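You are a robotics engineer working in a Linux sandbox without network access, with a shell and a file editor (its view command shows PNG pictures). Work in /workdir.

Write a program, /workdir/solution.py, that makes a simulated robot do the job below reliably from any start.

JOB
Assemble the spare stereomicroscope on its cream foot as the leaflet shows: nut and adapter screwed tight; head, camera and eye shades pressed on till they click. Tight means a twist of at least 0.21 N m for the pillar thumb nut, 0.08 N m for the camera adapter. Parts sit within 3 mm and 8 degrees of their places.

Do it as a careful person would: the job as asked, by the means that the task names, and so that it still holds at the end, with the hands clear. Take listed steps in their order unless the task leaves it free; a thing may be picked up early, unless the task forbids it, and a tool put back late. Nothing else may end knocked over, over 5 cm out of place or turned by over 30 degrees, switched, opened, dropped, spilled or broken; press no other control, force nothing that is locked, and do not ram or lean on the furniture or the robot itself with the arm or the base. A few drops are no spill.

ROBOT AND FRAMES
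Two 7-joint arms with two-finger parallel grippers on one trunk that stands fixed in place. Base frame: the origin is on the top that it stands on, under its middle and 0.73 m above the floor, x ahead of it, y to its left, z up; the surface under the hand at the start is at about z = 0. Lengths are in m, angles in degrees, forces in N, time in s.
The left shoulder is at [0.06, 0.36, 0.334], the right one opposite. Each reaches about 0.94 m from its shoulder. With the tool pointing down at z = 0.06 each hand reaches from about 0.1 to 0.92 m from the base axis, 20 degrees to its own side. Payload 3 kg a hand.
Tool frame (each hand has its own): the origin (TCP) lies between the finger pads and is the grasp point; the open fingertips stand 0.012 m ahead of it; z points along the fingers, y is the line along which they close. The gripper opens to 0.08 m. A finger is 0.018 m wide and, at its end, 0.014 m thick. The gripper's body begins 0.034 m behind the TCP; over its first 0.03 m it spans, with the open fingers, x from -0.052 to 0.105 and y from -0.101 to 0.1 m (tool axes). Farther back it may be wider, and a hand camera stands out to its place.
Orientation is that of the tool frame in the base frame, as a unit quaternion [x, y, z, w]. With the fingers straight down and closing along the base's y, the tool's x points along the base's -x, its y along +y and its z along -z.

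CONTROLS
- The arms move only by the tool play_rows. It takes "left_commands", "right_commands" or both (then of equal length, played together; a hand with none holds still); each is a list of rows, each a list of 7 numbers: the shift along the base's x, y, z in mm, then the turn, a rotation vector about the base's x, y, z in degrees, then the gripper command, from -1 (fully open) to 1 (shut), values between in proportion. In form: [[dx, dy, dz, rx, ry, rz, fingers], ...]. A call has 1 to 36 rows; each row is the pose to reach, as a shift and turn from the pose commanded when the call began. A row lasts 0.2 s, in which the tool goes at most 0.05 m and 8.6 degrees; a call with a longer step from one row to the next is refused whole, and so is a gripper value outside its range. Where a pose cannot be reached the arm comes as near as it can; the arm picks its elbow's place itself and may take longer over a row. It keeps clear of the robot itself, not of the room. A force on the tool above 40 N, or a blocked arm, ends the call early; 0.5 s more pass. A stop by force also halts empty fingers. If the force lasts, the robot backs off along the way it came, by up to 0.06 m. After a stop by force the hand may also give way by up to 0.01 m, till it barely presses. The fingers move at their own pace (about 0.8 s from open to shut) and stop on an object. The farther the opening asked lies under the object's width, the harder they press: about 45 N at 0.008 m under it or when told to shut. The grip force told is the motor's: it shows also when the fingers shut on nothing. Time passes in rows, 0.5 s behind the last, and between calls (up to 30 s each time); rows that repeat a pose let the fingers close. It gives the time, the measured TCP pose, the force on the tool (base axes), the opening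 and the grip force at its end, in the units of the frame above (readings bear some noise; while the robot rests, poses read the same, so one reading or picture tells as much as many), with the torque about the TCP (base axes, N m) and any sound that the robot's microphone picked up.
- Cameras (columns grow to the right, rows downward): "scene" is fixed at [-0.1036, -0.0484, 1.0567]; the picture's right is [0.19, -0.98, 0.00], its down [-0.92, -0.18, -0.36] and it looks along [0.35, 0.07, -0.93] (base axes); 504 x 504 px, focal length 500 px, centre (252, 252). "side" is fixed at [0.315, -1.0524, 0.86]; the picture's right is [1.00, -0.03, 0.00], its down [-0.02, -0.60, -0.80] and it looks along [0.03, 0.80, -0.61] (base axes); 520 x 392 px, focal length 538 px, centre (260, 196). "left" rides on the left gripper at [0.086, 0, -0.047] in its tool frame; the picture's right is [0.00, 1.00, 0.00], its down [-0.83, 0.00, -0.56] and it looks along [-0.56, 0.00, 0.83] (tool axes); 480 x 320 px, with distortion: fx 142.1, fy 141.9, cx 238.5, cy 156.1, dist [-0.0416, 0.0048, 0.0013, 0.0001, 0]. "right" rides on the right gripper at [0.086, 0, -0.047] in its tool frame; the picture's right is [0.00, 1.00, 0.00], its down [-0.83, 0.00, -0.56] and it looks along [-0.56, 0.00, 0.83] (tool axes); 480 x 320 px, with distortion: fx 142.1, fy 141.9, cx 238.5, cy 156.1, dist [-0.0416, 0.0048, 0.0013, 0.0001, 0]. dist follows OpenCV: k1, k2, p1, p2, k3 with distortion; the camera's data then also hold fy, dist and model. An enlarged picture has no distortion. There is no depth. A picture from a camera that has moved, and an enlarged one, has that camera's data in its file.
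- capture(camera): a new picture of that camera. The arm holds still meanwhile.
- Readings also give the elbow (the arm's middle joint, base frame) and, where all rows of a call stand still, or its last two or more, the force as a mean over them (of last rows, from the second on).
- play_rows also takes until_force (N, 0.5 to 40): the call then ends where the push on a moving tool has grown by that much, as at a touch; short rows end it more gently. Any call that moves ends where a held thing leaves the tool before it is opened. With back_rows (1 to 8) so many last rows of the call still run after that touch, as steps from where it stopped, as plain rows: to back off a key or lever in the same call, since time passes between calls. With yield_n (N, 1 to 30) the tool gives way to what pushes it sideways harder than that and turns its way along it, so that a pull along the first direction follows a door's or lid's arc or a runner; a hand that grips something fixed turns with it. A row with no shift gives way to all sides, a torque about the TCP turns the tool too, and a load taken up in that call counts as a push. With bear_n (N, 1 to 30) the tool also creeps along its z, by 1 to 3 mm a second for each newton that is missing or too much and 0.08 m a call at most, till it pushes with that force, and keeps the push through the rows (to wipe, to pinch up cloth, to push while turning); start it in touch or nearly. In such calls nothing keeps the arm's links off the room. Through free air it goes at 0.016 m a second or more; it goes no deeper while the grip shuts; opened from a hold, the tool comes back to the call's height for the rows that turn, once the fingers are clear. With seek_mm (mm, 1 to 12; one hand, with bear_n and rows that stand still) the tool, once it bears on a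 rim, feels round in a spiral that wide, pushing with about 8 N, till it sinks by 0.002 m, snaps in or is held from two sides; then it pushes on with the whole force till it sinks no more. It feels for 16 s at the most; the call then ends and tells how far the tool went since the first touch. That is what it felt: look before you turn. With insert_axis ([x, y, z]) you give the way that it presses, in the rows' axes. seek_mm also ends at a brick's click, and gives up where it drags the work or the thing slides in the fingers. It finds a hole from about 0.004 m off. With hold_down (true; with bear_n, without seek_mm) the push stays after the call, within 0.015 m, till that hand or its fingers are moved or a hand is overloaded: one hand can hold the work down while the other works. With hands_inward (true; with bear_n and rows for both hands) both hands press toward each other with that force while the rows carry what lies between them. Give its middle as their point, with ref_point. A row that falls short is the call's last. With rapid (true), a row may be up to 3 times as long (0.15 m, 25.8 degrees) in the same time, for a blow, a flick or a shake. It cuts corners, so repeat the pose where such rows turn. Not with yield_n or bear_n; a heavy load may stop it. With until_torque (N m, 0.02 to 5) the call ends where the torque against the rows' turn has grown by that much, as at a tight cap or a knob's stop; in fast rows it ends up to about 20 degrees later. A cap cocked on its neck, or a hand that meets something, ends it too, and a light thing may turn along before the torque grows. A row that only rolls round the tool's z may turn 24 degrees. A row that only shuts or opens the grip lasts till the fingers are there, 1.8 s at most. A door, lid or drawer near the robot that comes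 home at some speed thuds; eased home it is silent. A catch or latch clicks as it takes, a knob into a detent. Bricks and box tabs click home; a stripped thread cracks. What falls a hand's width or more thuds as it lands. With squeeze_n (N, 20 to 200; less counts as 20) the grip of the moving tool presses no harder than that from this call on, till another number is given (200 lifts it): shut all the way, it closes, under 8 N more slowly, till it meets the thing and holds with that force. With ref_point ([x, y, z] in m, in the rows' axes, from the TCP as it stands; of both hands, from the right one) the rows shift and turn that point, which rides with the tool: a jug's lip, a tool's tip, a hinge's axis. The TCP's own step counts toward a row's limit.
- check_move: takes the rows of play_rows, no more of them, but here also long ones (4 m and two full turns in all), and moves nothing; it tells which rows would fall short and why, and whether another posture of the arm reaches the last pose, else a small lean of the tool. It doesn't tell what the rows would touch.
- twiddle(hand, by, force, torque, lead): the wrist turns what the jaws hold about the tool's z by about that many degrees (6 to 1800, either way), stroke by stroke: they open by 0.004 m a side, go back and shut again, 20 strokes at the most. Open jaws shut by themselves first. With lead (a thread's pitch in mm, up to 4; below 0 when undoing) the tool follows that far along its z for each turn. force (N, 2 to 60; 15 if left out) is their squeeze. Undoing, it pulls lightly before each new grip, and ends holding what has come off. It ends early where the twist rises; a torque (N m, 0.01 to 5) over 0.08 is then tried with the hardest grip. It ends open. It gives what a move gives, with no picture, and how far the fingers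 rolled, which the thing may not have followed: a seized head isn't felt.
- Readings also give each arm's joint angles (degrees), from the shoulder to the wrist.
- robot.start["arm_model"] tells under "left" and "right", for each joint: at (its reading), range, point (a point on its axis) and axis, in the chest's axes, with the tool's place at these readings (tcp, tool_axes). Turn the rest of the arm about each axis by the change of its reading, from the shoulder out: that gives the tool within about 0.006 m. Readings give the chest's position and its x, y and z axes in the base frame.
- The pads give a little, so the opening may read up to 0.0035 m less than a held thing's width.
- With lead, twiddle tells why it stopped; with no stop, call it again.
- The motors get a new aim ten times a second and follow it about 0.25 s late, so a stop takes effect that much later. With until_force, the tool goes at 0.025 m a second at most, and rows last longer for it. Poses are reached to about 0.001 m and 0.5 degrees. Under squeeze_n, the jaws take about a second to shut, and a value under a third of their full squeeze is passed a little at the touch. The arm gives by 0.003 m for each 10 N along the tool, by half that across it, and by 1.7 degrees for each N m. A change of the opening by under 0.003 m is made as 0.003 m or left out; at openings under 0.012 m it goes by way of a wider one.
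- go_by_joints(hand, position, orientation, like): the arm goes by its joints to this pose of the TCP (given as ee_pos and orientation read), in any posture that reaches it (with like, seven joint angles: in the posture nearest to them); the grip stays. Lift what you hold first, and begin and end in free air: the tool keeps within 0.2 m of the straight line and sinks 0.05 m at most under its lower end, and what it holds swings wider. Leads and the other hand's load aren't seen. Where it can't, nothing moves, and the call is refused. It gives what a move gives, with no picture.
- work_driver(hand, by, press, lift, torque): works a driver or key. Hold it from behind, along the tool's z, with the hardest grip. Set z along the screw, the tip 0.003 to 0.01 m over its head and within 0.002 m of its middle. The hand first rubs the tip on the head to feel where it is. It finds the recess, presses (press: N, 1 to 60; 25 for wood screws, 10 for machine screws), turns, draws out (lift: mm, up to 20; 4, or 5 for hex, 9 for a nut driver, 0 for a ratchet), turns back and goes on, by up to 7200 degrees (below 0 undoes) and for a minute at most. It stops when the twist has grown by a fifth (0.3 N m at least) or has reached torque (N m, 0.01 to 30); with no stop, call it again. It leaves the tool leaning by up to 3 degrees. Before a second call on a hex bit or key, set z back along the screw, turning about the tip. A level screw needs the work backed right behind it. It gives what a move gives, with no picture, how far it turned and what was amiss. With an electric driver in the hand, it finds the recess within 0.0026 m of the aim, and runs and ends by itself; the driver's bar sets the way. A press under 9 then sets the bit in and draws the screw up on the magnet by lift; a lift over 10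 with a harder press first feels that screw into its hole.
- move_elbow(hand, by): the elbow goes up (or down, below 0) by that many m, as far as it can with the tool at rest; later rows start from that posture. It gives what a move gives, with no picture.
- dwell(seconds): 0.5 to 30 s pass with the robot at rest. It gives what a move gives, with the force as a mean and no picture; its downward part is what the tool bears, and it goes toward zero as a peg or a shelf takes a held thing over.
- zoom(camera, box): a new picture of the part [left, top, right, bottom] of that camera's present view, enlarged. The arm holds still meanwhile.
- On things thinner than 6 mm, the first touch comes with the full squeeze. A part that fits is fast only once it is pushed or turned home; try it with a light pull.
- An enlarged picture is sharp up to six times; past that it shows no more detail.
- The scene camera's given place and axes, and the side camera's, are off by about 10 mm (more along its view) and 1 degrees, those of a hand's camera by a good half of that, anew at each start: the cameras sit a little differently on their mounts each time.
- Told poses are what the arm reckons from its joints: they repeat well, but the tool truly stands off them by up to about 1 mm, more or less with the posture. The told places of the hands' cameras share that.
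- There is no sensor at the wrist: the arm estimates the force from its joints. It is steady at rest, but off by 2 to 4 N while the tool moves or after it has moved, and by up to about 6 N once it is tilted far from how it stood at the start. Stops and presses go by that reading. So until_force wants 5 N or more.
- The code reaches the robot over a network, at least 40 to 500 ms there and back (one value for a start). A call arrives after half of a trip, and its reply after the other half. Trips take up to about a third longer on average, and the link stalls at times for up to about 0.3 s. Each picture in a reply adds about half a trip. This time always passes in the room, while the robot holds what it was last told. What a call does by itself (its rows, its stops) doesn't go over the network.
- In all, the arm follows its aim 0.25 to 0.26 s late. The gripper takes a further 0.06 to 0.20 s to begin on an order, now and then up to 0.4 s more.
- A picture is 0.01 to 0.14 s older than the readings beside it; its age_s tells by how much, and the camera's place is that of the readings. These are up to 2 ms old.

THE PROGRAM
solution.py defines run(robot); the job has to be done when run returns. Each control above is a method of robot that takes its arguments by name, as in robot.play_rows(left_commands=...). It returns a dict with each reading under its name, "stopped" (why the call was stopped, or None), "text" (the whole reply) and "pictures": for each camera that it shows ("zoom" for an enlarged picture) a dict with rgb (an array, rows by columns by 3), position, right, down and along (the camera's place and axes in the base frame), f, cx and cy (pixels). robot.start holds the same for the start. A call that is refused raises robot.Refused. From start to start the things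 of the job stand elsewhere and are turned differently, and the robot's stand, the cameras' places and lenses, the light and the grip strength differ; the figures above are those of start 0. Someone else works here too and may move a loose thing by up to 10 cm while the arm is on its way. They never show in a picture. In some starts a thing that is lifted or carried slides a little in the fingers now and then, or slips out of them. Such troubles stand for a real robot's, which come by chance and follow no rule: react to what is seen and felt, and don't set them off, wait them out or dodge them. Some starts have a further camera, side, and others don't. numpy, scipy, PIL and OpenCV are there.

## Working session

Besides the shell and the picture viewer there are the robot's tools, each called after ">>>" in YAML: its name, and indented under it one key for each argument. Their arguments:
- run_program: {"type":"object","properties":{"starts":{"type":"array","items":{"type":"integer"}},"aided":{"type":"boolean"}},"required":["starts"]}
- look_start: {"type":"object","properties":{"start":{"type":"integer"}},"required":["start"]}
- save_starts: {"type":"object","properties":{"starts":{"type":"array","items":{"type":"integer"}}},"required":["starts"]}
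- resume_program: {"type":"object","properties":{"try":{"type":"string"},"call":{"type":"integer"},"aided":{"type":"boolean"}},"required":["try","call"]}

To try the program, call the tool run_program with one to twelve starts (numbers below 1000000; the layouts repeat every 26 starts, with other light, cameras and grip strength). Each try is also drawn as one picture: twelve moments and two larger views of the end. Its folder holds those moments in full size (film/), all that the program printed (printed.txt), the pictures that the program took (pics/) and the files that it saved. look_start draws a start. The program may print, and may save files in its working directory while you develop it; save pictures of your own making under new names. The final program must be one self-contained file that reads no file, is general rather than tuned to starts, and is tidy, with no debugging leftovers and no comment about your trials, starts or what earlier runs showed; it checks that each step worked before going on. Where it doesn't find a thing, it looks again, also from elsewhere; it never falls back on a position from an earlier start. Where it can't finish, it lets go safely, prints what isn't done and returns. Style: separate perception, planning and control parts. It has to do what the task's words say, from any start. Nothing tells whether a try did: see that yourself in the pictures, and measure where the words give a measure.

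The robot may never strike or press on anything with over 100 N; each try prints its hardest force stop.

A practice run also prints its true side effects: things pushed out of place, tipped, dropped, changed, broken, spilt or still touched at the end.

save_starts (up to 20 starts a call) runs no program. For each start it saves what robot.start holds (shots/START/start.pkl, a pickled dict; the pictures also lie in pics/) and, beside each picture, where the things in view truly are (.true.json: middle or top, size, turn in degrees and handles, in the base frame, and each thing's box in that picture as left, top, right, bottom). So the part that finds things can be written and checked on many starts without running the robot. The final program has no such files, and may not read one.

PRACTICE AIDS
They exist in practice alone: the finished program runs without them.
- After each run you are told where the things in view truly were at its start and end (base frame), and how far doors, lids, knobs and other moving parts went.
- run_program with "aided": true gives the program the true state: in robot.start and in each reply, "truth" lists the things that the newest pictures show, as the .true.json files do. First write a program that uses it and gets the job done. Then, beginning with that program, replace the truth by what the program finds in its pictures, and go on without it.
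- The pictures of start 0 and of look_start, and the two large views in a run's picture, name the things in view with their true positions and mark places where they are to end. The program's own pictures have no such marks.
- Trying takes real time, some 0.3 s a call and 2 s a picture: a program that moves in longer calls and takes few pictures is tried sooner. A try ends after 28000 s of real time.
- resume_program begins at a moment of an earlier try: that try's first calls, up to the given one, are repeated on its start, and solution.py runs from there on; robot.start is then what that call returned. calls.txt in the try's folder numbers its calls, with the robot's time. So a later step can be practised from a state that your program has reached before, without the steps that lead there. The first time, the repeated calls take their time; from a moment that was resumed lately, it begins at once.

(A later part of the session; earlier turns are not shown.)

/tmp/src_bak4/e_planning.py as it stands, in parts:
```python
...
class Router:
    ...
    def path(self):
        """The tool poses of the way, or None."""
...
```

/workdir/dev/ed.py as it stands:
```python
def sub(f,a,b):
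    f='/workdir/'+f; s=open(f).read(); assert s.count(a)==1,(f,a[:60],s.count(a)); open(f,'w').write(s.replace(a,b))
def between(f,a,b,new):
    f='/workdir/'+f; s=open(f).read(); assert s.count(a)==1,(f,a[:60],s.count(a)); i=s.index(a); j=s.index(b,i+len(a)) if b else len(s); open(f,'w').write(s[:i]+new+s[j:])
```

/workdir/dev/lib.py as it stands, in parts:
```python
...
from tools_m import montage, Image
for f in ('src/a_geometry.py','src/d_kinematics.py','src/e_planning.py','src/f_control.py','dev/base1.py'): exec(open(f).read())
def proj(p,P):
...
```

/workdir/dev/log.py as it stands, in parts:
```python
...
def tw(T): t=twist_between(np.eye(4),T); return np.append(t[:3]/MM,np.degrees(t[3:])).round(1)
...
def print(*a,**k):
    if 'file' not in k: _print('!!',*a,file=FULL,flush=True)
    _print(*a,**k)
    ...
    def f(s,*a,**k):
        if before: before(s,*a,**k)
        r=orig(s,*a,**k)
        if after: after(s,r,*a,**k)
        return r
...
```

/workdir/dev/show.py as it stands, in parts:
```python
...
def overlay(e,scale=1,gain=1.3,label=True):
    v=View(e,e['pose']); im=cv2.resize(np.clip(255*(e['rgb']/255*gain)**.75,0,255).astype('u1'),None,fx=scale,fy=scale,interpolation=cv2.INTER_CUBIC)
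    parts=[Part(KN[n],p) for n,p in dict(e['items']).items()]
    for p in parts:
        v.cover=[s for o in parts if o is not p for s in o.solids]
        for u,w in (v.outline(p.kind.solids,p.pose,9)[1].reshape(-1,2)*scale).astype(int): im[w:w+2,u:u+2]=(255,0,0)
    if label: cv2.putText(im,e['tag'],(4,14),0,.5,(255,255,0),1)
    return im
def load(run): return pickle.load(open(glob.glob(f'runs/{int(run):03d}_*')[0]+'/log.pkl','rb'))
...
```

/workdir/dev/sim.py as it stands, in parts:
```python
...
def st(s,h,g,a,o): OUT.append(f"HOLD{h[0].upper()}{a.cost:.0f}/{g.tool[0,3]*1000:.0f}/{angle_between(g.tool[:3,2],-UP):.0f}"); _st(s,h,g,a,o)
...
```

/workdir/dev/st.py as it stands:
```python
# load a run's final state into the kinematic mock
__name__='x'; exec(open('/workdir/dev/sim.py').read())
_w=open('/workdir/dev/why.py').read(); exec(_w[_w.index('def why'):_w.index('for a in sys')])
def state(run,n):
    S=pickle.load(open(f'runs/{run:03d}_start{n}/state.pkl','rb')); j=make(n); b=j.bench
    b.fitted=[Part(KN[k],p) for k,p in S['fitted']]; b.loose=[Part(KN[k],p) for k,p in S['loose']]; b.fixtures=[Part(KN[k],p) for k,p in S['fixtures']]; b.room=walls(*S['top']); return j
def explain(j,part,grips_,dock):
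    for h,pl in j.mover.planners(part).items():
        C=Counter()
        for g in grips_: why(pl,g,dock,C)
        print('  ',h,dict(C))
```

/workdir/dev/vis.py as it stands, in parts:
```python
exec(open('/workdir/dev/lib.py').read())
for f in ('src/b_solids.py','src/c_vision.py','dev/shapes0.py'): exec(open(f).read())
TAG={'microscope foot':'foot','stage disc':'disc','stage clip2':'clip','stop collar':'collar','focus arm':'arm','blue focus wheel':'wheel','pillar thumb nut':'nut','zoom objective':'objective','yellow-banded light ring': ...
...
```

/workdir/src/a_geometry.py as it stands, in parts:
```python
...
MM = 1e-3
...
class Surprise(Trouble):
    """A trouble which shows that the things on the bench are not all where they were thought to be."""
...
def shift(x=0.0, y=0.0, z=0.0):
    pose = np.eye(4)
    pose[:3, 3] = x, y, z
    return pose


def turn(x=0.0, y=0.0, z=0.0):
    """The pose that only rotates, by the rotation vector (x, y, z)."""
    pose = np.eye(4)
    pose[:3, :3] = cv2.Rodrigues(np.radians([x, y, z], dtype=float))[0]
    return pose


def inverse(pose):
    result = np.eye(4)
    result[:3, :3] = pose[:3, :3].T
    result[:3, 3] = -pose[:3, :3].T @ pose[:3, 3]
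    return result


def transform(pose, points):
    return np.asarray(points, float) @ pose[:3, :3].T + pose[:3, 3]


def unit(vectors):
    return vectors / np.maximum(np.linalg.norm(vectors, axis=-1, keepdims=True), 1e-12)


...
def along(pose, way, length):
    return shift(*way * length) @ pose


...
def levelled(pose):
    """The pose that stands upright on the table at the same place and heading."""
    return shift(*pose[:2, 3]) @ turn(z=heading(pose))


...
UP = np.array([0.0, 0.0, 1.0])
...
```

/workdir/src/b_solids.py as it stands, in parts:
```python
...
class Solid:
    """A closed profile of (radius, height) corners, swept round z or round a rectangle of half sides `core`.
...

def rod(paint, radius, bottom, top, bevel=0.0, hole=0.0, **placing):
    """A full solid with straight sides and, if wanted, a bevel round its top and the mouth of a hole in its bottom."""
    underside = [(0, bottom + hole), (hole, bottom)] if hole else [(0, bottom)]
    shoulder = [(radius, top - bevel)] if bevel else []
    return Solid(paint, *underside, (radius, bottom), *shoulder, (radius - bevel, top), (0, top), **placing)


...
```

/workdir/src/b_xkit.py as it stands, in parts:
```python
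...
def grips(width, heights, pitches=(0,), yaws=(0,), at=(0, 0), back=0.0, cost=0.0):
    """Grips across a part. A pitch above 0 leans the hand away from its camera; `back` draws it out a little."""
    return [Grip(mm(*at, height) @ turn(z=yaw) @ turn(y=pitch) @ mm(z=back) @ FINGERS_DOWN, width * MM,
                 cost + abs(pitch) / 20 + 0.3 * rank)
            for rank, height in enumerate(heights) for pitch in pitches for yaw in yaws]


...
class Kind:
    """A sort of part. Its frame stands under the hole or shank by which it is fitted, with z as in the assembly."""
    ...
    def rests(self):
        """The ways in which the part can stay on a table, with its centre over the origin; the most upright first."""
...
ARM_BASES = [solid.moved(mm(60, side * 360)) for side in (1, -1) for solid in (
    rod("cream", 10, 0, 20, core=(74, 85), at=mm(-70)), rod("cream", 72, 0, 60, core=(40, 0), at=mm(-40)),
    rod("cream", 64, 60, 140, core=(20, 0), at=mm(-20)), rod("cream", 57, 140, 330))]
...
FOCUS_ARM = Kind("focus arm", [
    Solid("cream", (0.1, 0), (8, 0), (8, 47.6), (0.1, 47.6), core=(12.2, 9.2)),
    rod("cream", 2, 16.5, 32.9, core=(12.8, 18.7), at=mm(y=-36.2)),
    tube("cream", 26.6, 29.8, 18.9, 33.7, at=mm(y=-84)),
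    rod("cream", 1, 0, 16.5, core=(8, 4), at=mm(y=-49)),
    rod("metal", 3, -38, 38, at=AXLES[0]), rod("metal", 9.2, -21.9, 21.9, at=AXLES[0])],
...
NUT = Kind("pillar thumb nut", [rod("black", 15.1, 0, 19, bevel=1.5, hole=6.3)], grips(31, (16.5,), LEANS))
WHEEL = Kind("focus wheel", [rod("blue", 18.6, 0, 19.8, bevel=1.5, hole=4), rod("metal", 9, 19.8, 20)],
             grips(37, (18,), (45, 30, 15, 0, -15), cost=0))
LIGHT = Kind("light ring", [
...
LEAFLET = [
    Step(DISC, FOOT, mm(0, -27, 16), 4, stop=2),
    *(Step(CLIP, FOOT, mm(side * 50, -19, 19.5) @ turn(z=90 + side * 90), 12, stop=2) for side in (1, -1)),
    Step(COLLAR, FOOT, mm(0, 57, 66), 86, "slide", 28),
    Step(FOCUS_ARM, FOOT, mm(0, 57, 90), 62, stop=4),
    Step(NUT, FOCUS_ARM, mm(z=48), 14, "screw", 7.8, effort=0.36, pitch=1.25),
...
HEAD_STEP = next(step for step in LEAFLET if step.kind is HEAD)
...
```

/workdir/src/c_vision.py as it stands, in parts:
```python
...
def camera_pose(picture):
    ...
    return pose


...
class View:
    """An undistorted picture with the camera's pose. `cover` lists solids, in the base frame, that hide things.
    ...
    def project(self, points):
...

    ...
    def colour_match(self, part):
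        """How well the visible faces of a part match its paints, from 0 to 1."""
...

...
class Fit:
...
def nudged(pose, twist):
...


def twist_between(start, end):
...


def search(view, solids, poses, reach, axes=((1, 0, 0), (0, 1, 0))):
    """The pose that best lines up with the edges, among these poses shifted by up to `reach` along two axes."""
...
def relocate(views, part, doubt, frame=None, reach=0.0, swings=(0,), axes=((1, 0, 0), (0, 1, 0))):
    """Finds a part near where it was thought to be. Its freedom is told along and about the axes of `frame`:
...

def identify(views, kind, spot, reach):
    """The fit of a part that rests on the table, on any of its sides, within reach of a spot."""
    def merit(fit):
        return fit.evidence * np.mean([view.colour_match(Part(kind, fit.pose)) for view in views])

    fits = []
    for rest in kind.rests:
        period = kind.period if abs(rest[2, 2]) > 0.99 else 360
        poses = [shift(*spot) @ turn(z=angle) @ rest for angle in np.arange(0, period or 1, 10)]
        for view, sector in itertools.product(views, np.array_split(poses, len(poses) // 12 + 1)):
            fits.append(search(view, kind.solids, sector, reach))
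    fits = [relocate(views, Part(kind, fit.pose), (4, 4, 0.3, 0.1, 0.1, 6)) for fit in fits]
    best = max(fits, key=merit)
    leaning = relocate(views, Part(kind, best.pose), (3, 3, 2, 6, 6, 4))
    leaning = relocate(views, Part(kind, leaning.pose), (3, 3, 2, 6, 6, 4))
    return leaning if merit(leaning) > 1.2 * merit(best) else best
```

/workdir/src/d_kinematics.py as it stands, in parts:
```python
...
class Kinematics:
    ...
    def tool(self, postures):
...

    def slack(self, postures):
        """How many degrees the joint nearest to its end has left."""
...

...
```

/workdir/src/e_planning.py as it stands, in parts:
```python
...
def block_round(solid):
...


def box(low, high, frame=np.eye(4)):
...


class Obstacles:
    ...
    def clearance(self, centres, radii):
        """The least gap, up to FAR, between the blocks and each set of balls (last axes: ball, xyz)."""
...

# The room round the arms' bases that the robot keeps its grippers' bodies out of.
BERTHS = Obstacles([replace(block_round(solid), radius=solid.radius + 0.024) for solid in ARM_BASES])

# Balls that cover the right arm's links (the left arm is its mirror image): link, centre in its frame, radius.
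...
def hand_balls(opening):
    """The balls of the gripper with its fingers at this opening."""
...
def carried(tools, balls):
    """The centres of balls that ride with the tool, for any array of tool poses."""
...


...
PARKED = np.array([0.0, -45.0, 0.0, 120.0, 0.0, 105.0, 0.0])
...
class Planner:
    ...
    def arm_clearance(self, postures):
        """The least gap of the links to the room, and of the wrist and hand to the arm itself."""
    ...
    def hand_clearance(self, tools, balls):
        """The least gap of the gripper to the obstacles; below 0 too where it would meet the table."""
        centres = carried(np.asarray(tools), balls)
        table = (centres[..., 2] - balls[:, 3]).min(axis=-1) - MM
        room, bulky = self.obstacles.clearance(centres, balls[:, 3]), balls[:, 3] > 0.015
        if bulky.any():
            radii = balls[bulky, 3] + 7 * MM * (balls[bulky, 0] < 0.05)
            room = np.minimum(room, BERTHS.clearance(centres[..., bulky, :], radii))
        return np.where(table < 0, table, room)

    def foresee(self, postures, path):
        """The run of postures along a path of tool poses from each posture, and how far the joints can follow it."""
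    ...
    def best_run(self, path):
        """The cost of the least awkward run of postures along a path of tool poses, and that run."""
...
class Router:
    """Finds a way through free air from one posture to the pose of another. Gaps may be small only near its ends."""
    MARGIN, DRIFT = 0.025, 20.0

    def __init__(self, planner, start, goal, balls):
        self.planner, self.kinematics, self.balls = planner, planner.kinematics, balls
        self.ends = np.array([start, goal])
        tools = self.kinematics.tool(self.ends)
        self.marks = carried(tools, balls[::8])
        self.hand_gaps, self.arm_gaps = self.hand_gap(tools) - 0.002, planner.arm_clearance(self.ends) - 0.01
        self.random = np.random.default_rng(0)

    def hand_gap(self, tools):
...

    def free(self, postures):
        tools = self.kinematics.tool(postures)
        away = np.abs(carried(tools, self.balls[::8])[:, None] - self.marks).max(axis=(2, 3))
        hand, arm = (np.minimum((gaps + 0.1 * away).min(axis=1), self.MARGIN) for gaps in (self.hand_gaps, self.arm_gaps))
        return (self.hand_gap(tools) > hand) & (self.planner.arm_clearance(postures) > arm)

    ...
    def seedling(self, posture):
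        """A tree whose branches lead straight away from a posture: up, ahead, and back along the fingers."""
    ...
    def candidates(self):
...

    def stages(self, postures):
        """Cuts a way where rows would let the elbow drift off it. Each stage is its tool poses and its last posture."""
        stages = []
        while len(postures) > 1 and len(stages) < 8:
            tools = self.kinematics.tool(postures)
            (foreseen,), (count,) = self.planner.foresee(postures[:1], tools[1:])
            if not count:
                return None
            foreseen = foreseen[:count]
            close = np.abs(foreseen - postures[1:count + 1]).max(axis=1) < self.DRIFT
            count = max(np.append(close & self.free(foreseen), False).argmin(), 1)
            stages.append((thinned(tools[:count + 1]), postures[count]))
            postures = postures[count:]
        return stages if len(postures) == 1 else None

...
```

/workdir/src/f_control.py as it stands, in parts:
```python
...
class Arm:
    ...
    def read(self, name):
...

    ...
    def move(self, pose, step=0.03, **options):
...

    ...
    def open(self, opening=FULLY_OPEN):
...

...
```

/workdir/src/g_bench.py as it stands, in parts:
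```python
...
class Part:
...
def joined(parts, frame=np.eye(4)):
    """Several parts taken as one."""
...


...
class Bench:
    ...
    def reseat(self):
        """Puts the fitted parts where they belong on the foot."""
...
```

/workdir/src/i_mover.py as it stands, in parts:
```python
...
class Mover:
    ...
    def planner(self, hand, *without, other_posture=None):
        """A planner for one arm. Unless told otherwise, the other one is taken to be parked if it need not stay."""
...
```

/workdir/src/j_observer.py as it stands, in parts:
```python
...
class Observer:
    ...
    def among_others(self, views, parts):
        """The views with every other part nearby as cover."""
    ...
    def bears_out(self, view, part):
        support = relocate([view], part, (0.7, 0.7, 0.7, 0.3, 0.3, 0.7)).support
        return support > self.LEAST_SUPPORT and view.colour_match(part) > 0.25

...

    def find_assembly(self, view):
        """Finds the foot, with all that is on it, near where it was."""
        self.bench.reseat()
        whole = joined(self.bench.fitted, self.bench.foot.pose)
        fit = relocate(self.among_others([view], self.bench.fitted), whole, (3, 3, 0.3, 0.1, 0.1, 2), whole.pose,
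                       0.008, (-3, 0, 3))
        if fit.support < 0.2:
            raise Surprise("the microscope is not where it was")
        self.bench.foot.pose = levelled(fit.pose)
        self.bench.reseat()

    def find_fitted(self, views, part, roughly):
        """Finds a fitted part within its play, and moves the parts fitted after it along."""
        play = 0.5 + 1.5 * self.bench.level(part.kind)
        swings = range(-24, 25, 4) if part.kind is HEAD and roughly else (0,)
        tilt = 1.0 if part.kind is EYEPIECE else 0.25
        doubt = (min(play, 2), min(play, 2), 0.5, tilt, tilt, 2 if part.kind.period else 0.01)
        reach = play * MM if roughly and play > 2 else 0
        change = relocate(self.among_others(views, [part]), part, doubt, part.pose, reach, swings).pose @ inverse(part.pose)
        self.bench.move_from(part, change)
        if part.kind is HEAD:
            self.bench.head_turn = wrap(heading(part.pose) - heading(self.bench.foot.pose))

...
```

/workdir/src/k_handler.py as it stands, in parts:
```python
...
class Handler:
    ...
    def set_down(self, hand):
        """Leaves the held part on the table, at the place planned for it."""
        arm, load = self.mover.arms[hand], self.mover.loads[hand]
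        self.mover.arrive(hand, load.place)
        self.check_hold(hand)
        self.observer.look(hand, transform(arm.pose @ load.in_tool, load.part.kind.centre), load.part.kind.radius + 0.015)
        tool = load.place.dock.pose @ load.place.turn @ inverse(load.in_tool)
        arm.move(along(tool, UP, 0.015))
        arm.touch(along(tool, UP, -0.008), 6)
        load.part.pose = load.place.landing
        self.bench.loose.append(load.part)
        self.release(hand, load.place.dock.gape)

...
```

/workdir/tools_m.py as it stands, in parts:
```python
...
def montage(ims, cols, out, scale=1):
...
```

```bash
cd /workdir; sed -n '852,861p' runs/040_start4/calls.txt | tr '\n' ';'; echo; cat > /tmp/e.py <<'EOF'
exec(open('/workdir/dev/ed.py').read())
sub('src/e_planning.py','''# The room round the arms' bases that the robot keeps its grippers' bodies out of.
BERTHS = Obstacles([replace(block_round(solid), radius=solid.radius + 0.024) for solid in ARM_BASES])
''','''# The room round the arms' bases that the robot keeps its grippers' bodies out of, and the axes that its TCPs stay off.
BERTHS = Obstacles([replace(block_round(solid), radius=solid.radius + 0.024) for solid in ARM_BASES])
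SHOULDERS = Obstacles([box((0.03, y, 0.11), (0.06, y, 0.33)) for y in (-0.36, 0.36)])
''')
sub('src/e_planning.py','''        centres = carried(np.asarray(tools), balls)
''','''        tools = np.asarray(tools)
        centres = carried(tools, balls)
''')
sub('src/e_planning.py','''            room = np.minimum(room, BERTHS.clearance(centres[..., bulky, :], radii))
''','''            room = np.min([room, BERTHS.clearance(centres[..., bulky, :], radii),
                           SHOULDERS.clearance(tools[..., None, :3, 3], 0.135)], axis=0)
''')
sub('src/e_planning.py','''        self.random = np.random.default_rng(0)
''','')
sub('src/e_planning.py','''    MARGIN, DRIFT = 0.025, 20.0
''','''    MARGIN, DRIFT = 0.025, 20.0
    random = np.random.default_rng(0)
''')
EOF
python3 /tmp/e.py; cat > dev/t_x.py <<'EOF'
exec(open('/workdir/dev/st.py').read())
j=state(40,4); j.bench.fitted=j.bench.fitted[:8]; pl=j.mover.planner('left'); q=np.array([91,17,-59,139,25,35,107.])
for _ in range(3):
    t=time.time(); r=Router(pl,q,PARKED,hand_balls(.08)); print(r.hand_gaps,r.arm_gaps,tw(pl.kinematics.tool(q)),pl.kinematics.slack(q),len(r.seedling(q)))
    for c in r.candidates():
        P=np.vstack([c[0],*map(leg,c,c[1:])]); f=r.free(P); print('  ',len(c),f.all(),f.all() and bool(r.stages(P)),end='')
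    print(time.time()-t)
EOF
export OMP_NUM_THREADS=1 OPENBLAS_NUM_THREADS=1; python3 dev/t_x.py; cat src/d_kinematics.py | sed -n 25,90p
```

```text
852 1741.2 s play_rows;853 1743.5 s play_rows;854 1746.3 s play_rows;855 1748.1 s go_by_joints;856 1749.8 s play_rows;857 1751.5 s go_by_joints;858 1753.4 s play_rows;859 1755.1 s go_by_joints;860 1757.1 s play_rows;861 1760.4 s play_rows;
[0.03 0.06] [0.05 0.05] [ 482.1  118.9  144.  -132.2  121.5    0.6] 12.0 5
   4 False False   4 False False   4 True False   4 False False   4 False False   4 False False   3 True False   3 True False   3 True False   3 True False   3 True False1.0798330307006836
[0.03 0.06] [0.05 0.05] [ 482.1  118.9  144.  -132.2  121.5    0.6] 12.0 5
   4 False False   4 False False   4 True False   4 False False   4 False False   4 False False   3 True False   3 True False   3 True False   3 True False   3 True False1.1038851737976074
[0.03 0.06] [0.05 0.05] [ 482.1  118.9  144.  -132.2  121.5    0.6] 12.0 5
   4 False False   4 False False   4 True False   4 False False   4 False False   4 False False   3 True False   3 True False   3 True False   3 True False   3 True False1.1055493354797363
        model = start["arm_model"][hand]
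        self.side = side = 1 if hand == "right" else -1
        self.signs = np.array([side, 1, side, -1, side, -1, side])
        self.zeros = np.array([0, 0, 0, 0, 0, 180, 0])
        self.low, self.high = np.array(model["range"]).T
        self.shoulder = shift(*np.add(start["chest position"], model["point"][0]))
        self.mount = shift(z=WRIST_TO_TCP) @ turn(z=180)

    def frames(self, postures):
        """The poses of the seven links and of the tool, for any array of postures."""
        joints = spins(np.radians(self.signs * postures + self.zeros))
        frames = [self.shoulder]
        for index, link in enumerate(LINK_POSES):
            frames.append(frames[-1] @ link @ joints[..., index, :, :])
        return np.stack(frames[1:] + [frames[-1] @ self.mount], axis=-3)

    def tool(self, postures):
        return self.frames(postures)[..., -1, :, :]

    def slack(self, postures):
        """How many degrees the joint nearest to its end has left."""
        return np.minimum(postures - self.low, self.high - postures).min(axis=-1)

    def postures(self, tool, step=4.0):
        """Postures that reach a tool pose, sampled along the last joint's range."""
        last = np.radians(self.signs[6] * np.arange(self.low[6], self.high[6], step))
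        wrist = tool @ inverse(self.mount) @ spins(-last) @ inverse(LINK_POSES[6])
        span = wrist[:, :3, 3] - self.shoulder[:3, 3]
        a, upper, fore = ELBOW_OFFSET, UPPER_ARM, FOREARM
        along, across = 2 * (upper * fore - a * a), -2 * a * (upper + fore)
        cosine = ((span ** 2).sum(1) - 2 * a * a - upper ** 2 - fore ** 2) / np.hypot(along, across)
        elbow = np.arctan2(across, along) - np.arccos(np.clip(cosine, -1, 1))
        side = a * np.cos(elbow) + upper * np.sin(elbow) - a
        ahead = upper * np.cos(elbow) - a * np.sin(elbow) + fore
        x, y, z = np.einsum("nij,ni->jn", wrist[:, :3, :3], span)
        valid = (np.abs(cosine) < 1) & (np.abs(z) < np.abs(side))
        first_roll = np.arcsin(np.clip(z / side, -1, 1))
        found = []
        for roll in (first_roll, np.pi - first_roll):
            bend = np.arctan2(ahead, side * np.cos(roll)) - np.arctan2(y, x)
            lower = LINK_POSES[3] @ spins(elbow) @ LINK_POSES[4] @ spins(roll) @ LINK_POSES[5] @ spins(bend)
            r = wrist[:, :3, :3] @ lower[:, :3, :3].transpose(0, 2, 1)
            for flip in (1, -1):
                found.append(np.stack([
                    np.arctan2(flip * r[:, 1, 2], flip * r[:, 0, 2]),
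                    flip * np.arccos(np.clip(r[:, 2, 2], -1, 1)),
                    np.arctan2(flip * r[:, 2, 1], -flip * r[:, 2, 0]),
                    elbow, roll, bend, last], axis=1)[valid])
        middle = (self.low + self.high) / 2
        postures = middle + wrap((np.degrees(np.concatenate(found)) - self.zeros) * self.signs - middle)
        return postures[self.slack(postures) > 0]

    def track(self, postures, tool):
        """Where the least joint motion takes each posture when the tool goes to a nearby pose."""
        for attempt in range(4):
            frames = self.frames(postures)
            now, axes, points = frames[:, -1], frames[:, :7, :3, 2], frames[:, :7, :3, 3]
            miss = np.hstack([tool[:3, 3] - now[:, :3, 3],
                              np.cross(now[:, :3, :3], tool[None, :3, :3], axis=1).sum(2) / 2])
            if attempt == 3:
                return postures, np.abs(miss).max(axis=1) < 0.002
            jacobian = np.concatenate([np.cross(axes, now[:, None, :3, 3] - points), axes], axis=2)
            square = jacobian.transpose(0, 2, 1) @ jacobian + 1e-4 * np.eye(6)
            step = (jacobian @ np.linalg.solve(square, miss[..., None]))[..., 0]
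            postures = postures + self.signs * np.degrees(step)
```

```bash
cd /workdir; cat > dev/t_x.py <<'EOF'
exec(open('/workdir/dev/st.py').read())
j=state(40,4); j.bench.fitted=j.bench.fitted[:8]; pl=j.mover.planner('left'); q=np.array([91,17,-59,139,25,35,107.])
r=Router(pl,q,PARKED,hand_balls(.08))
for c in list(r.candidates())[5:8]+list(r.candidates())[2:3]:
    P=np.vstack([c[0],*map(leg,c,c[1:])]); out=[]
    while len(P)>1:
        tools=r.kinematics.tool(P); (F,),(n,)=pl.foresee(P[:1],tools[1:]); 
        if not n: out.append(('zero',P[0].round(),P[1].round())); break
        F=F[:n]; close=np.abs(F-P[1:n+1]).max(axis=1)<20; fr=r.free(F); k=max(np.append(close&fr,False).argmin(),1); out.append((int(n),int(np.append(close,False).argmin()),int(np.append(fr,False).argmin()))); P=P[k:]
    print(out)
EOF
export OMP_NUM_THREADS=1 OPENBLAS_NUM_THREADS=1; python3 dev/t_x.py
```

```text
[(21, 8, 2), (20, 7, 0), (20, 7, 0), (19, 7, 17), (69, 8, 18), (61, 17, 27), (44, 30, 32), (14, 14, 14)]
[(49, 14, 20), (35, 11, 9), (26, 10, 3), (23, 10, 2), (21, 10, 1), (20, 9, 1), (19, 9, 0), (18, 9, 0), (17, 9, 0), (16, 9, 0), (15, 15, 1), (14, 14, 2), (12, 12, 5), (7, 7, 7)]
[(49, 14, 20), (35, 11, 9), (26, 10, 3), (23, 10, 2), (21, 10, 1), (20, 9, 1), (19, 9, 0), (18, 9, 0), (17, 9, 0), (16, 9, 0), (15, 15, 1), (14, 14, 2), (12, 12, 5), (7, 7, 7)]
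[(51, 15, 22), (36, 11, 10), (26, 10, 4), (22, 10, 2), (20, 10, 2), (18, 10, 1), (17, 9, 2), (15, 15, 3), (12, 12, 10), (2, 2, 2)]
```

```bash
cd /workdir; cat > /tmp/e.py <<'EOF'
exec(open('/workdir/dev/ed.py').read())
sub('src/e_planning.py','''    def free(self, postures):''','''    def free(self, postures, leeway=0.0):''')
sub('src/e_planning.py','''        return (self.hand_gap(tools) > hand) & (self.planner.arm_clearance(postures) > arm)''','''        return (self.hand_gap(tools) > hand - leeway / 4) & (self.planner.arm_clearance(postures) > arm - leeway * (arm > 0.02))''')
sub('src/e_planning.py','close & self.free(foreseen), False','close & self.free(foreseen, 0.008), False')
sub('src/e_planning.py','len(stages) < 8','len(stages) < 12')
sub('src/b_solids.py','''def rod(paint, radius, bottom, top, bevel=0.0, hole=0.0, **placing):
    """A full solid with straight sides and, if wanted, a bevel round its top and the mouth of a hole in its bottom."""
    underside = [(0, bottom + hole), (hole, bottom)] if hole else [(0, bottom)]
    shoulder = [(radius, top - bevel)] if bevel else []
    return Solid(paint, *underside, (radius, bottom), *shoulder, (radius - bevel, top), (0, top), **placing)
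''','''def rod(paint, radius, bottom, top, bevel=0.0, hole=0.0, **placing):
    """A full solid with straight sides and, if wanted, a bevel round its top and the mouth of a hole in its bottom."""
    underside = [(0, bottom + hole), (hole, bottom)] if hole else [(0, bottom)]
    shoulder = [(radius, top - bevel)] if bevel else []
    return Solid(paint, *underside, (radius, bottom), *shoulder, (radius - bevel, top), (0, top), **placing)
''')
EOF
python3 /tmp/e.py; cat > dev/exam.py <<'EOF'
exec(open('/workdir/dev/show.py').read().split("if __name__")[0])
import time
def exams(run):
    d=glob.glob(f'runs/{run:03d}_*')
    for f in d:
        if not os.path.exists(f+'/exams.pkl'): continue
        L=pickle.load(open(f+'/log.pkl','rb'))
        for E in pickle.load(open(f+'/exams.pkl','rb')):
            E['views']=[]; E['raw']=[]
            for i,c in zip(E['ids'],E['covers']):
                e=dict(L[i]); e['rgb']=cv2.imdecode(e['jpg'],1); e.pop('known'); E['raw'].append(e)
                E['views'].append(View(e,e['pose'],[Solid(p,*pr,core=co,at=at) for p,pr,co,at in c],e['wood']))
            yield E
EOF
cat > dev/t_x.py <<'EOF'
exec(open('/workdir/dev/exam.py').read())
Es=[E for E in exams(40) if E['kind']=='focus wheel']
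def model(r,b,h,hole,t):
    return Kind('w',[Solid("blue",(0,hole),(hole,0),(r-b,0),(r,b),(r,h-t),(r-t,h),(0,h)), rod("metal", 9, h, h+.2)])
for r in (18.4,18.7,19):
  for b in (.01,.8,1.3):
    for h in (19.4,20):
      k=model(r,b,h,4.2,1.5); out=[]
      for E in (Es[0],Es[4],Es[5]):
        rest=k.rests[2] if E['pose'][2,2]<-.5 or E is Es[0] else None
        p=shift(*transform(E['pose'],k.centre)[:2])@rest if rest is not None else E['pose']
        f=relocate(E['views'],Part(k,p),(3,3,.3,.1,.1,3)); out.append((round(f.support,2),round(f.evidence)))
      print(r,b,h,out)
EOF
export OMP_NUM_THREADS=1 OPENBLAS_NUM_THREADS=1; python3 dev/t_x.py
```

```text
18.4 0.01 19.4 [(0.2, 0), (0.33, 84), (0.56, 225)]
18.4 0.01 20 [(0.18, -6), (0.31, 69), (0.57, 231)]
18.4 0.8 19.4 [(0.22, 5), (0.32, 73), (0.44, 140)]
18.4 0.8 20 [(0.16, -13), (0.33, 83), (0.6, 236)]
18.4 1.3 19.4 [(0.25, 14), (0.23, 17), (0.45, 144)]
18.4 1.3 20 [(0.2, 0), (0.27, 44), (0.48, 159)]
18.7 0.01 19.4 [(0.2, 0), (0.36, 102), (0.62, 262)]
18.7 0.01 20 [(0.26, 20), (0.33, 86), (0.5, 186)]
18.7 0.8 19.4 [(0.2, 0), (0.42, 141), (0.46, 153)]
18.7 0.8 20 [(0.16, -12), (0.42, 139), (0.65, 262)]
18.7 1.3 19.4 [(0.27, 22), (0.33, 76), (0.47, 154)]
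18.7 1.3 20 [(0.22, 7), (0.34, 84), (0.56, 209)]
19 0.01 19.4 [(0.27, 22), (0.35, 98), (0.52, 204)]
19 0.01 20 [(0.24, 12), (0.2, 3), (0.37, 112)]
19 0.8 19.4 [(0.25, 16), (0.38, 117), (0.42, 131)]
19 0.8 20 [(0.23, 11), (0.35, 95), (0.54, 202)]
19 1.3 19.4 [(0.23, 9), (0.38, 110), (0.36, 96)]
19 1.3 20 [(0.21, 4), (0.36, 103), (0.52, 191)]
```

```bash
cd /workdir; cat > dev/t_x.py <<'EOF'
exec(open('/workdir/dev/exam.py').read())
Es=[E for E in exams(40) if E['kind']=='focus wheel']
k=Kind('w',[Solid("blue",(0,4.2),(4.2,0),(17.9,0),(18.7,.8),(18.7,18.5),(17.2,20),(0,20)), rod("metal", 9, 20, 20.2)])
for E in (Es[0],Es[3],Es[4]):
    p=shift(*transform(E['pose'],k.centre)[:2])@k.rests[2]
    for v in E['views']:
        f=relocate([v],Part(k,p),(3,3,.1,.1,.1,3),None,.006); print((transform(f.pose,k.centre)*1000).round(1),round(f.support,2),'eye',(v.eye*1000).round())
    print()
EOF
export OMP_NUM_THREADS=1 OPENBLAS_NUM_THREADS=1; python3 dev/t_x.py; grep -a "^cal\|miss " runs/040_start4/detail.txt
```

```text
[271.2 324.8  10.1] 0.59 eye [355. 382. 114.]
[271.1 321.3  10.1] 0.5 eye [322. 232. 115.]

[271.1 324.9  10.1] 0.61 eye [354. 382. 114.]
[271.2 320.8  10.1] 0.48 eye [321. 231. 114.]

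[292.6 395.3  10.1] 0.49 eye [301. 293. 114.]
[291.5 398.5  10.1] 0.7 eye [376. 457. 190.]
[290.6 397.8  10.1] 0.7 eye [197. 440. 190.]
[291.9 398.1  10.1] 0.6 eye [377. 337. 114.]

cal right False [-6.7  2.   6.7  0.4 -0.  -0.1] [307.1  18.    0.    0.   -0.   95.1]
  miss 5 0.9
  miss 6 0.9
cal right True [-7.1  2.   6.6  0.4  0.1 -0.3] [307.3  18.5  -0.    0.   -0.   95.3]
  miss 5 0.8
  miss 6 0.9
cal left True [-2.7 -1.6 -6.2  0.1  0.7 -0.1] [308.   18.   -0.    0.   -0.   95.2]
```

```bash
cd /workdir; cat > dev/t_x.py <<'EOF'
exec(open('/workdir/dev/exam.py').read())
Es=[E for E in exams(40) if E['kind']=='focus wheel']
k=KN['w']=Kind('w',[Solid("blue",(0,4.2),(4.2,0),(17.9,0),(18.7,.8),(18.7,18.5),(17.2,20),(0,20)), rod("metal", 9, 20, 20.2)])
E=Es[0]; p=shift(*transform(E['pose'],k.centre)[:2])@k.rests[2]; F=[relocate([v],Part(k,p),(3,3,.1,.1,.1,3),None,.006).pose for v in E['views']]; ims=[]
for i,f in ((0,F[0]),(1,F[0]),(1,F[1])):
    e=dict(E['raw'][i],items={'w':f}); ims.append(overlay(e,2)[120:500,260:700])
montage(ims,3,'m.png')
EOF
export OMP_NUM_THREADS=1 OPENBLAS_NUM_THREADS=1; python3 dev/t_x.py
```

```text
(no output)
```

View /workdir/m.png

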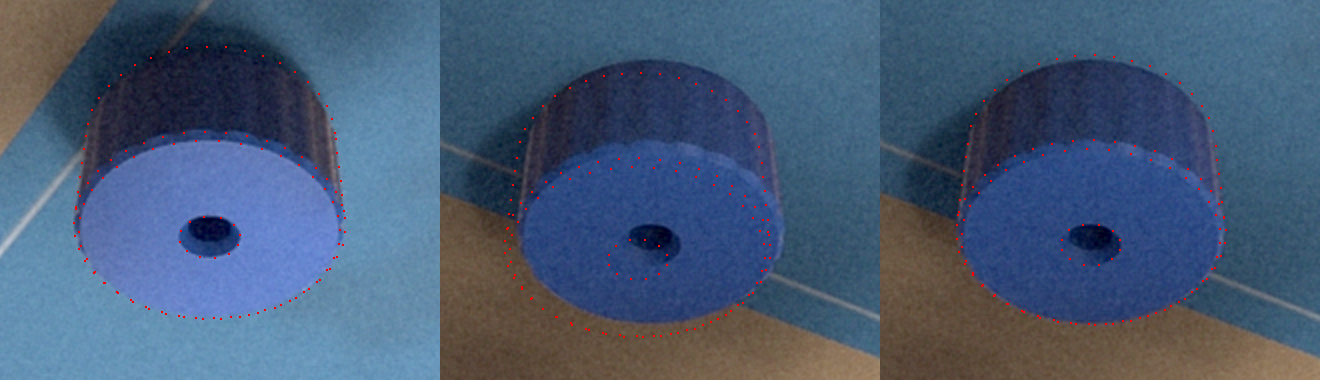

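```bash
cd /workdir; ls runs/040_start4/pics | tail -3; ls runs/040_start4/pics | wc -l; cat > dev/t_x.py <<'EOF'
exec(open('/workdir/dev/exam.py').read())
S=pickle.load(open('runs/040_start4/state.pkl','rb'))
for E in exams(40):
    k=KN[E['kind']]; print(E['kind'][:9].ljust(9),end=' '); c=transform(E['pose'],k.centre); p=shift(z=-transform(E['pose'],k.hull)[:,2].min())@E['pose']
    for v,e in zip(E['views'],E['raw']):
        f=relocate([v],Part(k,p),(3,3,.1,.1,.1,3),None,.005); d=transform(f.pose,k.centre)-c; fw=unit((c-v.eye)*(1,1,0)); 
        print(f"{e['tag']}:b{np.degrees(np.arctan2(fw[1],fw[0])):4.0f} ({d@fw*1000:4.1f},{np.cross(fw,d)[2]*1000:4.1f}) s{f.support:.1f} w{e['wood'][0]:.2f}",end=' | ')
    print((c*1000).round())
EOF
export OMP_NUM_THREADS=1 OPENBLAS_NUM_THREADS=1; python3 dev/t_x.py
```

```text
996_zoom.png
999_zoom.json
999_zoom.png
1846
stage dis 30:b -95 (-0.8, 0.8) s0.9 w4.62 | 31:b -25 ( 0.1,-0.1) s0.8 w4.62 | 32:b 119 ( 0.1,-0.3) s0.8 w4.62 | [270. 140.   4.]
stage cli 43:b  94 (-2.8,-0.1) s0.7 w4.64 | 44:b-145 ( 0.6,-0.0) s0.7 w4.91 | 45:b 120 ( 0.2,-0.1) s0.7 w4.91 | [214. 221.   9.]
stop coll 62:b-145 (-0.8,-0.3) s0.7 w4.64 | 63:b -25 ( 0.1,-0.2) s0.8 w4.64 | 64:b 144 (-0.4,-0.2) s0.7 w4.64 | [381. 239.  18.]
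focus arm 83:b-145 ( 0.1, 0.9) s0.4 w4.69 | 84:b-145 ( 0.7,-1.0) s0.4 w5.01 | [-2. 83. 19.]
focus arm 90:b-145 ( 1.2, 1.1) s0.4 w4.64 | 91:b-145 ( 1.3,-0.9) s0.4 w4.93 | [-2. 83. 20.]
focus arm 100:b -95 ( 0.4, 0.3) s0.3 w4.61 | 101:b -25 (-0.5, 0.1) s0.3 w4.61 | 102:b 145 (-0.3,-0.4) s0.3 w4.61 | [459. 199.  19.]
focus arm 108:b-145 ( 0.2, 0.3) s0.7 w4.97 | 109:b 145 (-0.3, 0.1) s0.6 w4.97 | [244. 278.  24.]
pillar th 120:b-145 (-0.4,-0.0) s0.6 w4.66 | 121:b -24 (-0.4,-0.1) s0.6 w4.66 | 122:b 144 (-0.7, 0.1) s0.4 w4.66 | [144.  11.   9.]
focus whe 142:b-145 (-2.4,-0.3) s0.4 w4.63 | 143:b 120 (-2.0,-0.4) s0.4 w4.63 | [270. 323.   8.]
focus whe 154:b-145 (-1.5,-0.3) s0.3 w4.65 | 155:b 120 (-1.0,-0.2) s0.2 w4.65 | [269. 323.   9.]
focus whe 160:b-145 (-1.7,-0.3) s0.3 w4.64 | 161:b 119 (-2.2,-0.0) s0.3 w4.64 | [270. 324.   9.]
focus whe 166:b-145 (-2.7,-0.6) s0.4 w4.68 | 167:b 119 (-2.4,-0.2) s0.4 w4.68 | [270. 323.   7.]
focus whe 173:b  95 (-3.4,-2.0) s0.4 w4.64 | 174:b-146 (-0.7, 0.1) s0.5 w4.96 | 175:b -24 (-0.6,-0.2) s0.5 w4.96 | 176:b 145 (-0.9,-0.6) s0.4 w4.96 | [291. 398.   9.]
focus whe 185:b -95 (-0.1,-0.1) s0.7 w4.65 | 186:b -26 (-0.2,-0.0) s0.6 w4.65 | 187:b  95 (-0.1,-0.4) s0.4 w4.65 | [486. 133.  18.]
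light rin 198:b -95 (-0.1,-0.1) s0.7 w4.93 | 199:b -25 ( 0.1,-0.2) s0.6 w4.93 | 200:b  95 ( 0.2,-0.4) s0.7 w4.93 | [ 438. -368.   17.]
zoom obje 211:b-120 ( 0.0, 0.0) s0.6 w4.66 | [ 155. -194.   43.]
zoom ring 222:b 145 (-0.3, 0.0) s0.7 w5.00 | [ 209. -406.   10.]
binocular 233:b-145 (-0.4,-0.2) s0.6 w4.97 | 234:b -25 (-0.8,-0.6) s0.5 w4.97 | 235:b 145 (-0.6, 0.0) s0.6 w4.97 | [ 328. -169.   45.]
eye shade 236:b  25 (-0.2,-0.0) s0.5 w4.97 | 237:b  95 ( 0.1,-0.2) s0.4 w4.97 | [328. -90.  16.]
camera ad 252:b -95 ( 0.1,-0.0) s0.5 w4.67 | 253:b -25 ( 0.8,-0.2) s0.5 w4.67 | 254:b 145 ( 0.1, 0.0) s0.4 w4.67 | [469. 169.  14.]
camera    268:b -95 (-0.1,-0.1) s0.8 w5.01 | 269:b -25 ( 0.2,-0.3) s0.8 w5.01 | 270:b  95 (-0.1,-0.6) s0.8 w5.01 | [ 539. -434.   17.]
eyepiece  280:b -95 ( 0.1,-0.5) s0.5 w4.98 | 281:b  25 ( 0.3,-0.2) s0.7 w4.98 | 282:b 120 ( 0.4,-0.0) s0.5 w4.98 | [ 386. -289.   15.]
```

```bash
cd /workdir; cat > dev/t_x.py <<'EOF'
exec(open('/workdir/dev/st.py').read())
import json
L=pickle.load(open('runs/040_start4/log.pkl','rb')); S=pickle.load(open('runs/040_start4/state.pkl','rb')); j=state(40,4); cam=j.observer.cameras['left']; cam.correction=S['cor']['left']; pl=j.mover.planner('left')
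for i in (43,142,143,173,30,32,187):
    T=L[i]['pose']@inverse(cam.mount); c,r=pl.best_run([T]); print(i,L[i]['call'],tw(T)[:3],round(c,1),None if r is None else (r[0].round(),round(pl.arm_clearance(r)[0]*1000)))
EOF
python3 dev/t_x.py; grep -a -B4 "EXAM stage clip\|EXAM focus wheel .142" runs/040_start4/detail.txt | cut -c1-120;  cat runs/040_start4/pics/999_zoom.json | tr -d ' \n' | cut -c1-600
```

```text
43 330 [ -89.5 -125.1  319.5] inf (array([ 105.,    0.,    1.,  118.,    4.,   73., -161.]), -37)
142 1118 [717.  233.1 318.8] inf (array([   5.,   28.,    5.,   80.,    6.,   81., -137.]), -85)
143 1125 [ 139.8 -114.8  319.7] 0.7 (array([  74.,   -4.,    5.,  123.,    4.,   72., -163.]), 60)
173 1364 [ -9.6  53.8 318.8] inf (array([ 106.,  -34.,   -4.,  152.,    1.,   74., -163.]), -15)
30 224 [626.9 430.4 320.1] inf (array([ -14.,    6.,    4.,  112.,   12.,   65., -111.]), 4)
32 245 [ 141.8 -303.2  319.3] 3.5 (array([  82.,   30.,    0.,   76.,    4.,   85., -159.]), 12)
187 1470 [ 180.2 -162.6  441.4] 1.8 (array([  63.,   -5.,   13.,  108.,    1.,   77., -189.]), 29)
    feel 284 8 free [-0.   0.4 -0.9  0.1  0.2  0.1] [ 2.4 -0.1  1. ]
    closed 285 15.8 33.1
!! stage clip: DROP
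follow False [307.4  17.7  -0.8  -0.2   0.3  95.2]
  EXAM stage clip [43, 44, 45] up [ 0. -0.  1.] [214. 221.   9.] sup 0.38 col [0.6, 0.8, 0.76]
--
    closed 1077 36.4 33.0
      # 1080 play_rows  {'heard': 'thud'}
!! focus wheel: DROP
follow False [307.9  18.6   0.    0.    0.   95.4]
  EXAM focus wheel [142, 143] up [-0.03  0.01 -1.  ] [270. 323.   8.] sup 0.54 col [0.86, 0.84]
{"position":[0.1036,-0.0173,0.2003],"right":[-0.9668,0.2554,-0.0011],"down":[0.2547,0.9647,0.0671],"along":[0.0182,0.0646,-0.9978],"f":680.7,"cx":215.5,"cy":29.3,"age_s":0.037}
```

```bash
cd /workdir; cat > dev/t_x.py <<'EOF'
exec(open('/workdir/dev/st.py').read())
L=pickle.load(open('runs/040_start4/log.pkl','rb')); S=pickle.load(open('runs/040_start4/state.pkl','rb')); j=state(40,4); j.bench.fitted=j.bench.fitted[:3]; j.bench.loose=[]; pl=j.mover.planner('left')
M=camera_pose(dict(position=(.086,0,-.047),right=(0,1,0),down=(-.83,0,-.56),along=(-.56,0,.83)))@S['cor']['left']
for i in (43,142,143,173,30,32,187):
    T=L[i]['pose']@inverse(M); c,r=pl.best_run([T]); print(i,L[i]['call'],tw(T)[:3],round(c,1),None if r is None else (r[0].round(),round(pl.arm_clearance(r)[0]*1000)))
EOF
python3 dev/t_x.py
```

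```text
43 330 [210.9 211.4  84.4] 2.9 (array([ 37.,  14.,  22., 153., 155., -26.,  -3.]), 60)
142 1118 [275.1 322.6  83.3] 4.4 (array([  17.,   15.,  -22.,  153., -153.,  -27.,    5.]), 23)
143 1125 [269.4 316.5  83.4] 2.7 (array([  6.,  14.,  21., 154., 153., -26.,  -7.]), 60)
173 1364 [289.1 391.5  83.2] 1.4 (array([ 15.,  11.,   0., 157., 144., -20., -35.]), 52)
30 224 [272.9 151.3  84.4] 1.6 (array([  47.,   12.,  -24.,  156., -119.,  -19.,   49.]), 60)
32 245 [271.6 128.8  84.2] 2.7 (array([ -44.,   18.,   84.,  161.,  -40.,   35., -163.]), 59)
187 1470 [484.3 119.5 146.8] 1.4 (array([ 91.,  17., -59., 139.,  25.,  35., 107.]), 60)
```

```bash
cd /workdir; cat > /tmp/e.py <<'EOF'
exec(open('/workdir/dev/ed.py').read())
sub('src/b_xkit.py','''[rod("blue", 18.6, 0, 19.8, bevel=1.5, hole=4), rod("metal", 9, 19.8, 20)],
             grips(37, (18,), (45, 30, 15, 0, -15), cost=0))''','''[
    Solid("blue", (0, 4.2), (4.2, 0), (17.9, 0), (18.7, 0.8), (18.7, 18.5), (17.2, 20), (0, 20)), rod("metal", 9, 20, 20.2)],
    grips(37, (18,), (45, 30, 15, 0, -15)))''')
between('src/c_vision.py','''def identify(''',None,'''def identify(views, kind, spot, reach):
    """The fit of a part that rests or leans on the table, on any of its sides, within reach of a spot.
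    Views from postures far apart agree only roughly, so each may place the part for itself."""
    def judged(pose):
        pose = shift(z=-transform(pose, kind.hull)[:, 2].min()) @ pose
        fits = [relocate([view], Part(kind, pose), (3, 3, 0.2, 0.1, 0.1, 4), None, 5 * MM) for view in views]
        merit = sum(fit.evidence * view.colour_match(Part(kind, fit.pose)) for fit, view in zip(fits, views))
        middle = nudged(pose, np.median([twist_between(pose, fit.pose) for fit in fits], axis=0))
        return merit, Fit(middle, np.mean([fit.support for fit in fits]))

    options = []
    for rest in kind.rests:
        period = kind.period if abs(rest[2, 2]) > 0.99 else 360
        poses = [shift(*spot) @ turn(z=angle) @ rest for angle in np.arange(0, period or 1, 10)]
        for view, sector in itertools.product(views[:2], np.array_split(poses, len(poses) // 13 + 1)):
            options.append(judged(search(view, kind.solids, sector, reach).pose))
    resting = leaning = max(options, key=lambda option: option[0])
    for step in (10, 7, 4, 2):
        pivot = shift(*transform(leaning[1].pose, kind.centre))
        tilts = [pivot @ turn(step * np.cos(angle), step * np.sin(angle)) @ inverse(pivot) for angle in np.arange(6) * np.pi / 3]
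        leaning = max([leaning] + [judged(tilt @ leaning[1].pose) for tilt in tilts], key=lambda option: option[0])
    return (leaning if leaning[0] > 1.25 * resting[0] else resting)[1]
''')
sub('src/j_observer.py','''        return support > self.LEAST_SUPPORT and view.colour_match(part) > 0.25''','''        return (support - 0.2) * (view.colour_match(part) + 0.15) > 0.04''')
between('src/j_observer.py','''    def find_assembly(self, view):''','''    def find_fitted''','''    def find_assembly(self, view):
        """The foot, with what sits firmly on it, is where it was, unless the view shows better that it was pushed."""
        self.bench.reseat()
        foot, firm = self.bench.foot, self.bench.fitted[:LEAFLET.index(HEAD_STEP) + 1]
        views, whole = self.among_others([view], firm), joined(firm, foot.pose)
        steady = relocate(views, whole, (1, 1, 0.3, 0.1, 0.1, 0.2), whole.pose)
        if steady.count < 60:
            return
        pushed = relocate(views, whole, (3, 3, 0.3, 0.1, 0.1, 2), whole.pose, 0.008, (-3, 0, 3))
        fit = pushed if pushed.support > steady.support + 0.08 else steady
        if fit.support < 0.2:
            raise Surprise("the microscope is not where it was")
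        foot.pose = levelled(fit.pose)
        self.bench.reseat()

''')
sub('src/k_handler.py','''        arm.move(along(tool, UP, 0.015))''','''        arm.move(along(tool, UP, 0.025))''')
EOF
python3 /tmp/e.py; cat > dev/t_exam.py <<'EOF'
exec(open('/workdir/dev/exam.py').read())
for run in map(int,sys.argv[1:]):
  for E in exams(run):
    k=KN[E['kind']]; t=time.time(); f=identify(E['views'],k,E['spot'],.012)
    print(k.name[:9].ljust(9),E['ids'][0],'was',E['pose'][2,:3].round(2),'now',f.pose[2,:3].round(2),(transform(f.pose,k.centre)*1000).round(),'sup %.2f'%f.support,'%.0fs'%(time.time()-t),flush=True)
EOF
export OMP_NUM_THREADS=1 OPENBLAS_NUM_THREADS=1; python3 dev/t_exam.py 40
```

```text
stage dis 30 was [ 0. -0.  1.] now [0. 0. 1.] [270. 141.   4.] sup 0.86 4s
stage cli 43 was [ 0. -0.  1.] now [0. 0. 1.] [214. 221.   9.] sup 0.66 13s
stop coll 62 was [ 1. -0.  0.] now [ 1.  0. -0.] [381. 239.  18.] sup 0.71 5s
focus arm 83 was [ 0.01  0.16 -0.99] now [-0.01  0.17 -0.98] [-1. 83. 21.] sup 0.41 9s
focus arm 90 was [-0.    0.15 -0.99] now [-0.01  0.17 -0.98] [-1. 83. 21.] sup 0.41 9s
focus arm 100 was [ 0.    0.14 -0.99] now [ 0.02  0.15 -0.99] [461. 200.  20.] sup 0.43 13s
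focus arm 108 was [0. 0. 1.] now [0. 0. 1.] [245. 279.  24.] sup 0.57 10s
pillar th 120 was [ 0. -0. -1.] now [ 0.  0. -1.] [144.  11.   9.] sup 0.54 4s
focus whe 142 was [-0.03  0.01 -1.  ] now [-0. -0. -1.] [271. 323.  10.] sup 0.56 2s
focus whe 154 was [0.04 0.01 1.  ] now [-0. -0. -1.] [271. 323.  10.] sup 0.51 3s
focus whe 160 was [-0.04 -0.03  1.  ] now [-0. -0. -1.] [271. 323.  10.] sup 0.55 3s
focus whe 166 was [-0.04  0.02 -1.  ] now [-0. -0. -1.] [271. 323.  10.] sup 0.55 2s
focus whe 173 was [-0.04  0.02 -1.  ] now [-0. -0. -1.] [292. 398.  10.] sup 0.63 4s
focus whe 185 was [ 1.  0. -0.] now [ 1.  0. -0.] [486. 133.  19.] sup 0.63 4s
light rin 198 was [-0.  0.  1.] now [-0.  0.  1.] [ 438. -368.   17.] sup 0.66 7s
zoom obje 211 was [-0. -0.  1.] now [-0. -0.  1.] [ 155. -194.   43.] sup 0.60 2s
zoom ring 222 was [ 0. -0.  1.] now [ 0. -0.  1.] [ 209. -406.   10.] sup 0.74 1s
binocular 233 was [ 1.  0. -0.] now [ 1.  0. -0.] [ 328. -169.   45.] sup 0.58 18s
eye shade 236 was [0.99 0.   0.14] now [0.99 0.   0.14] [328. -90.  17.] sup 0.48 4s
camera ad 252 was [ 1. -0.  0.] now [1. 0. 0.] [469. 169.  14.] sup 0.48 4s
camera    268 was [-0. -0.  1.] now [ 0. -0.  1.] [ 539. -434.   17.] sup 0.83 4s
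eyepiece  280 was [ 1.    0.   -0.01] now [ 1.    0.   -0.01] [ 386. -289.   14.] sup 0.56 5s
```

```bash
cd /workdir; cat > dev/t_x.py <<'EOF'
exec(open('/workdir/dev/exam.py').read())
E=[E for E in exams(40) if E['ids'][0]==100][0]; k=FOCUS_ARM
f=identify(E['views'],k,E['spot'],.012); ims=[]
for v,e in zip(E['views'],E['raw']):
    p=relocate([v],Part(k,f.pose),(3,3,.2,.1,.1,4),None,.005).pose; c=v.project(transform(p,k.centre)).astype(int)*2
    ims.append(overlay(dict(e,items={k.name:p}),2,1.0)[max(c[1]-250,0):,max(c[0]-230,0):][:480,:460])
montage(ims,3,'m.png')
EOF
export OMP_NUM_THREADS=1 OPENBLAS_NUM_THREADS=1; python3 dev/t_x.py
```

```text
(no output)
```

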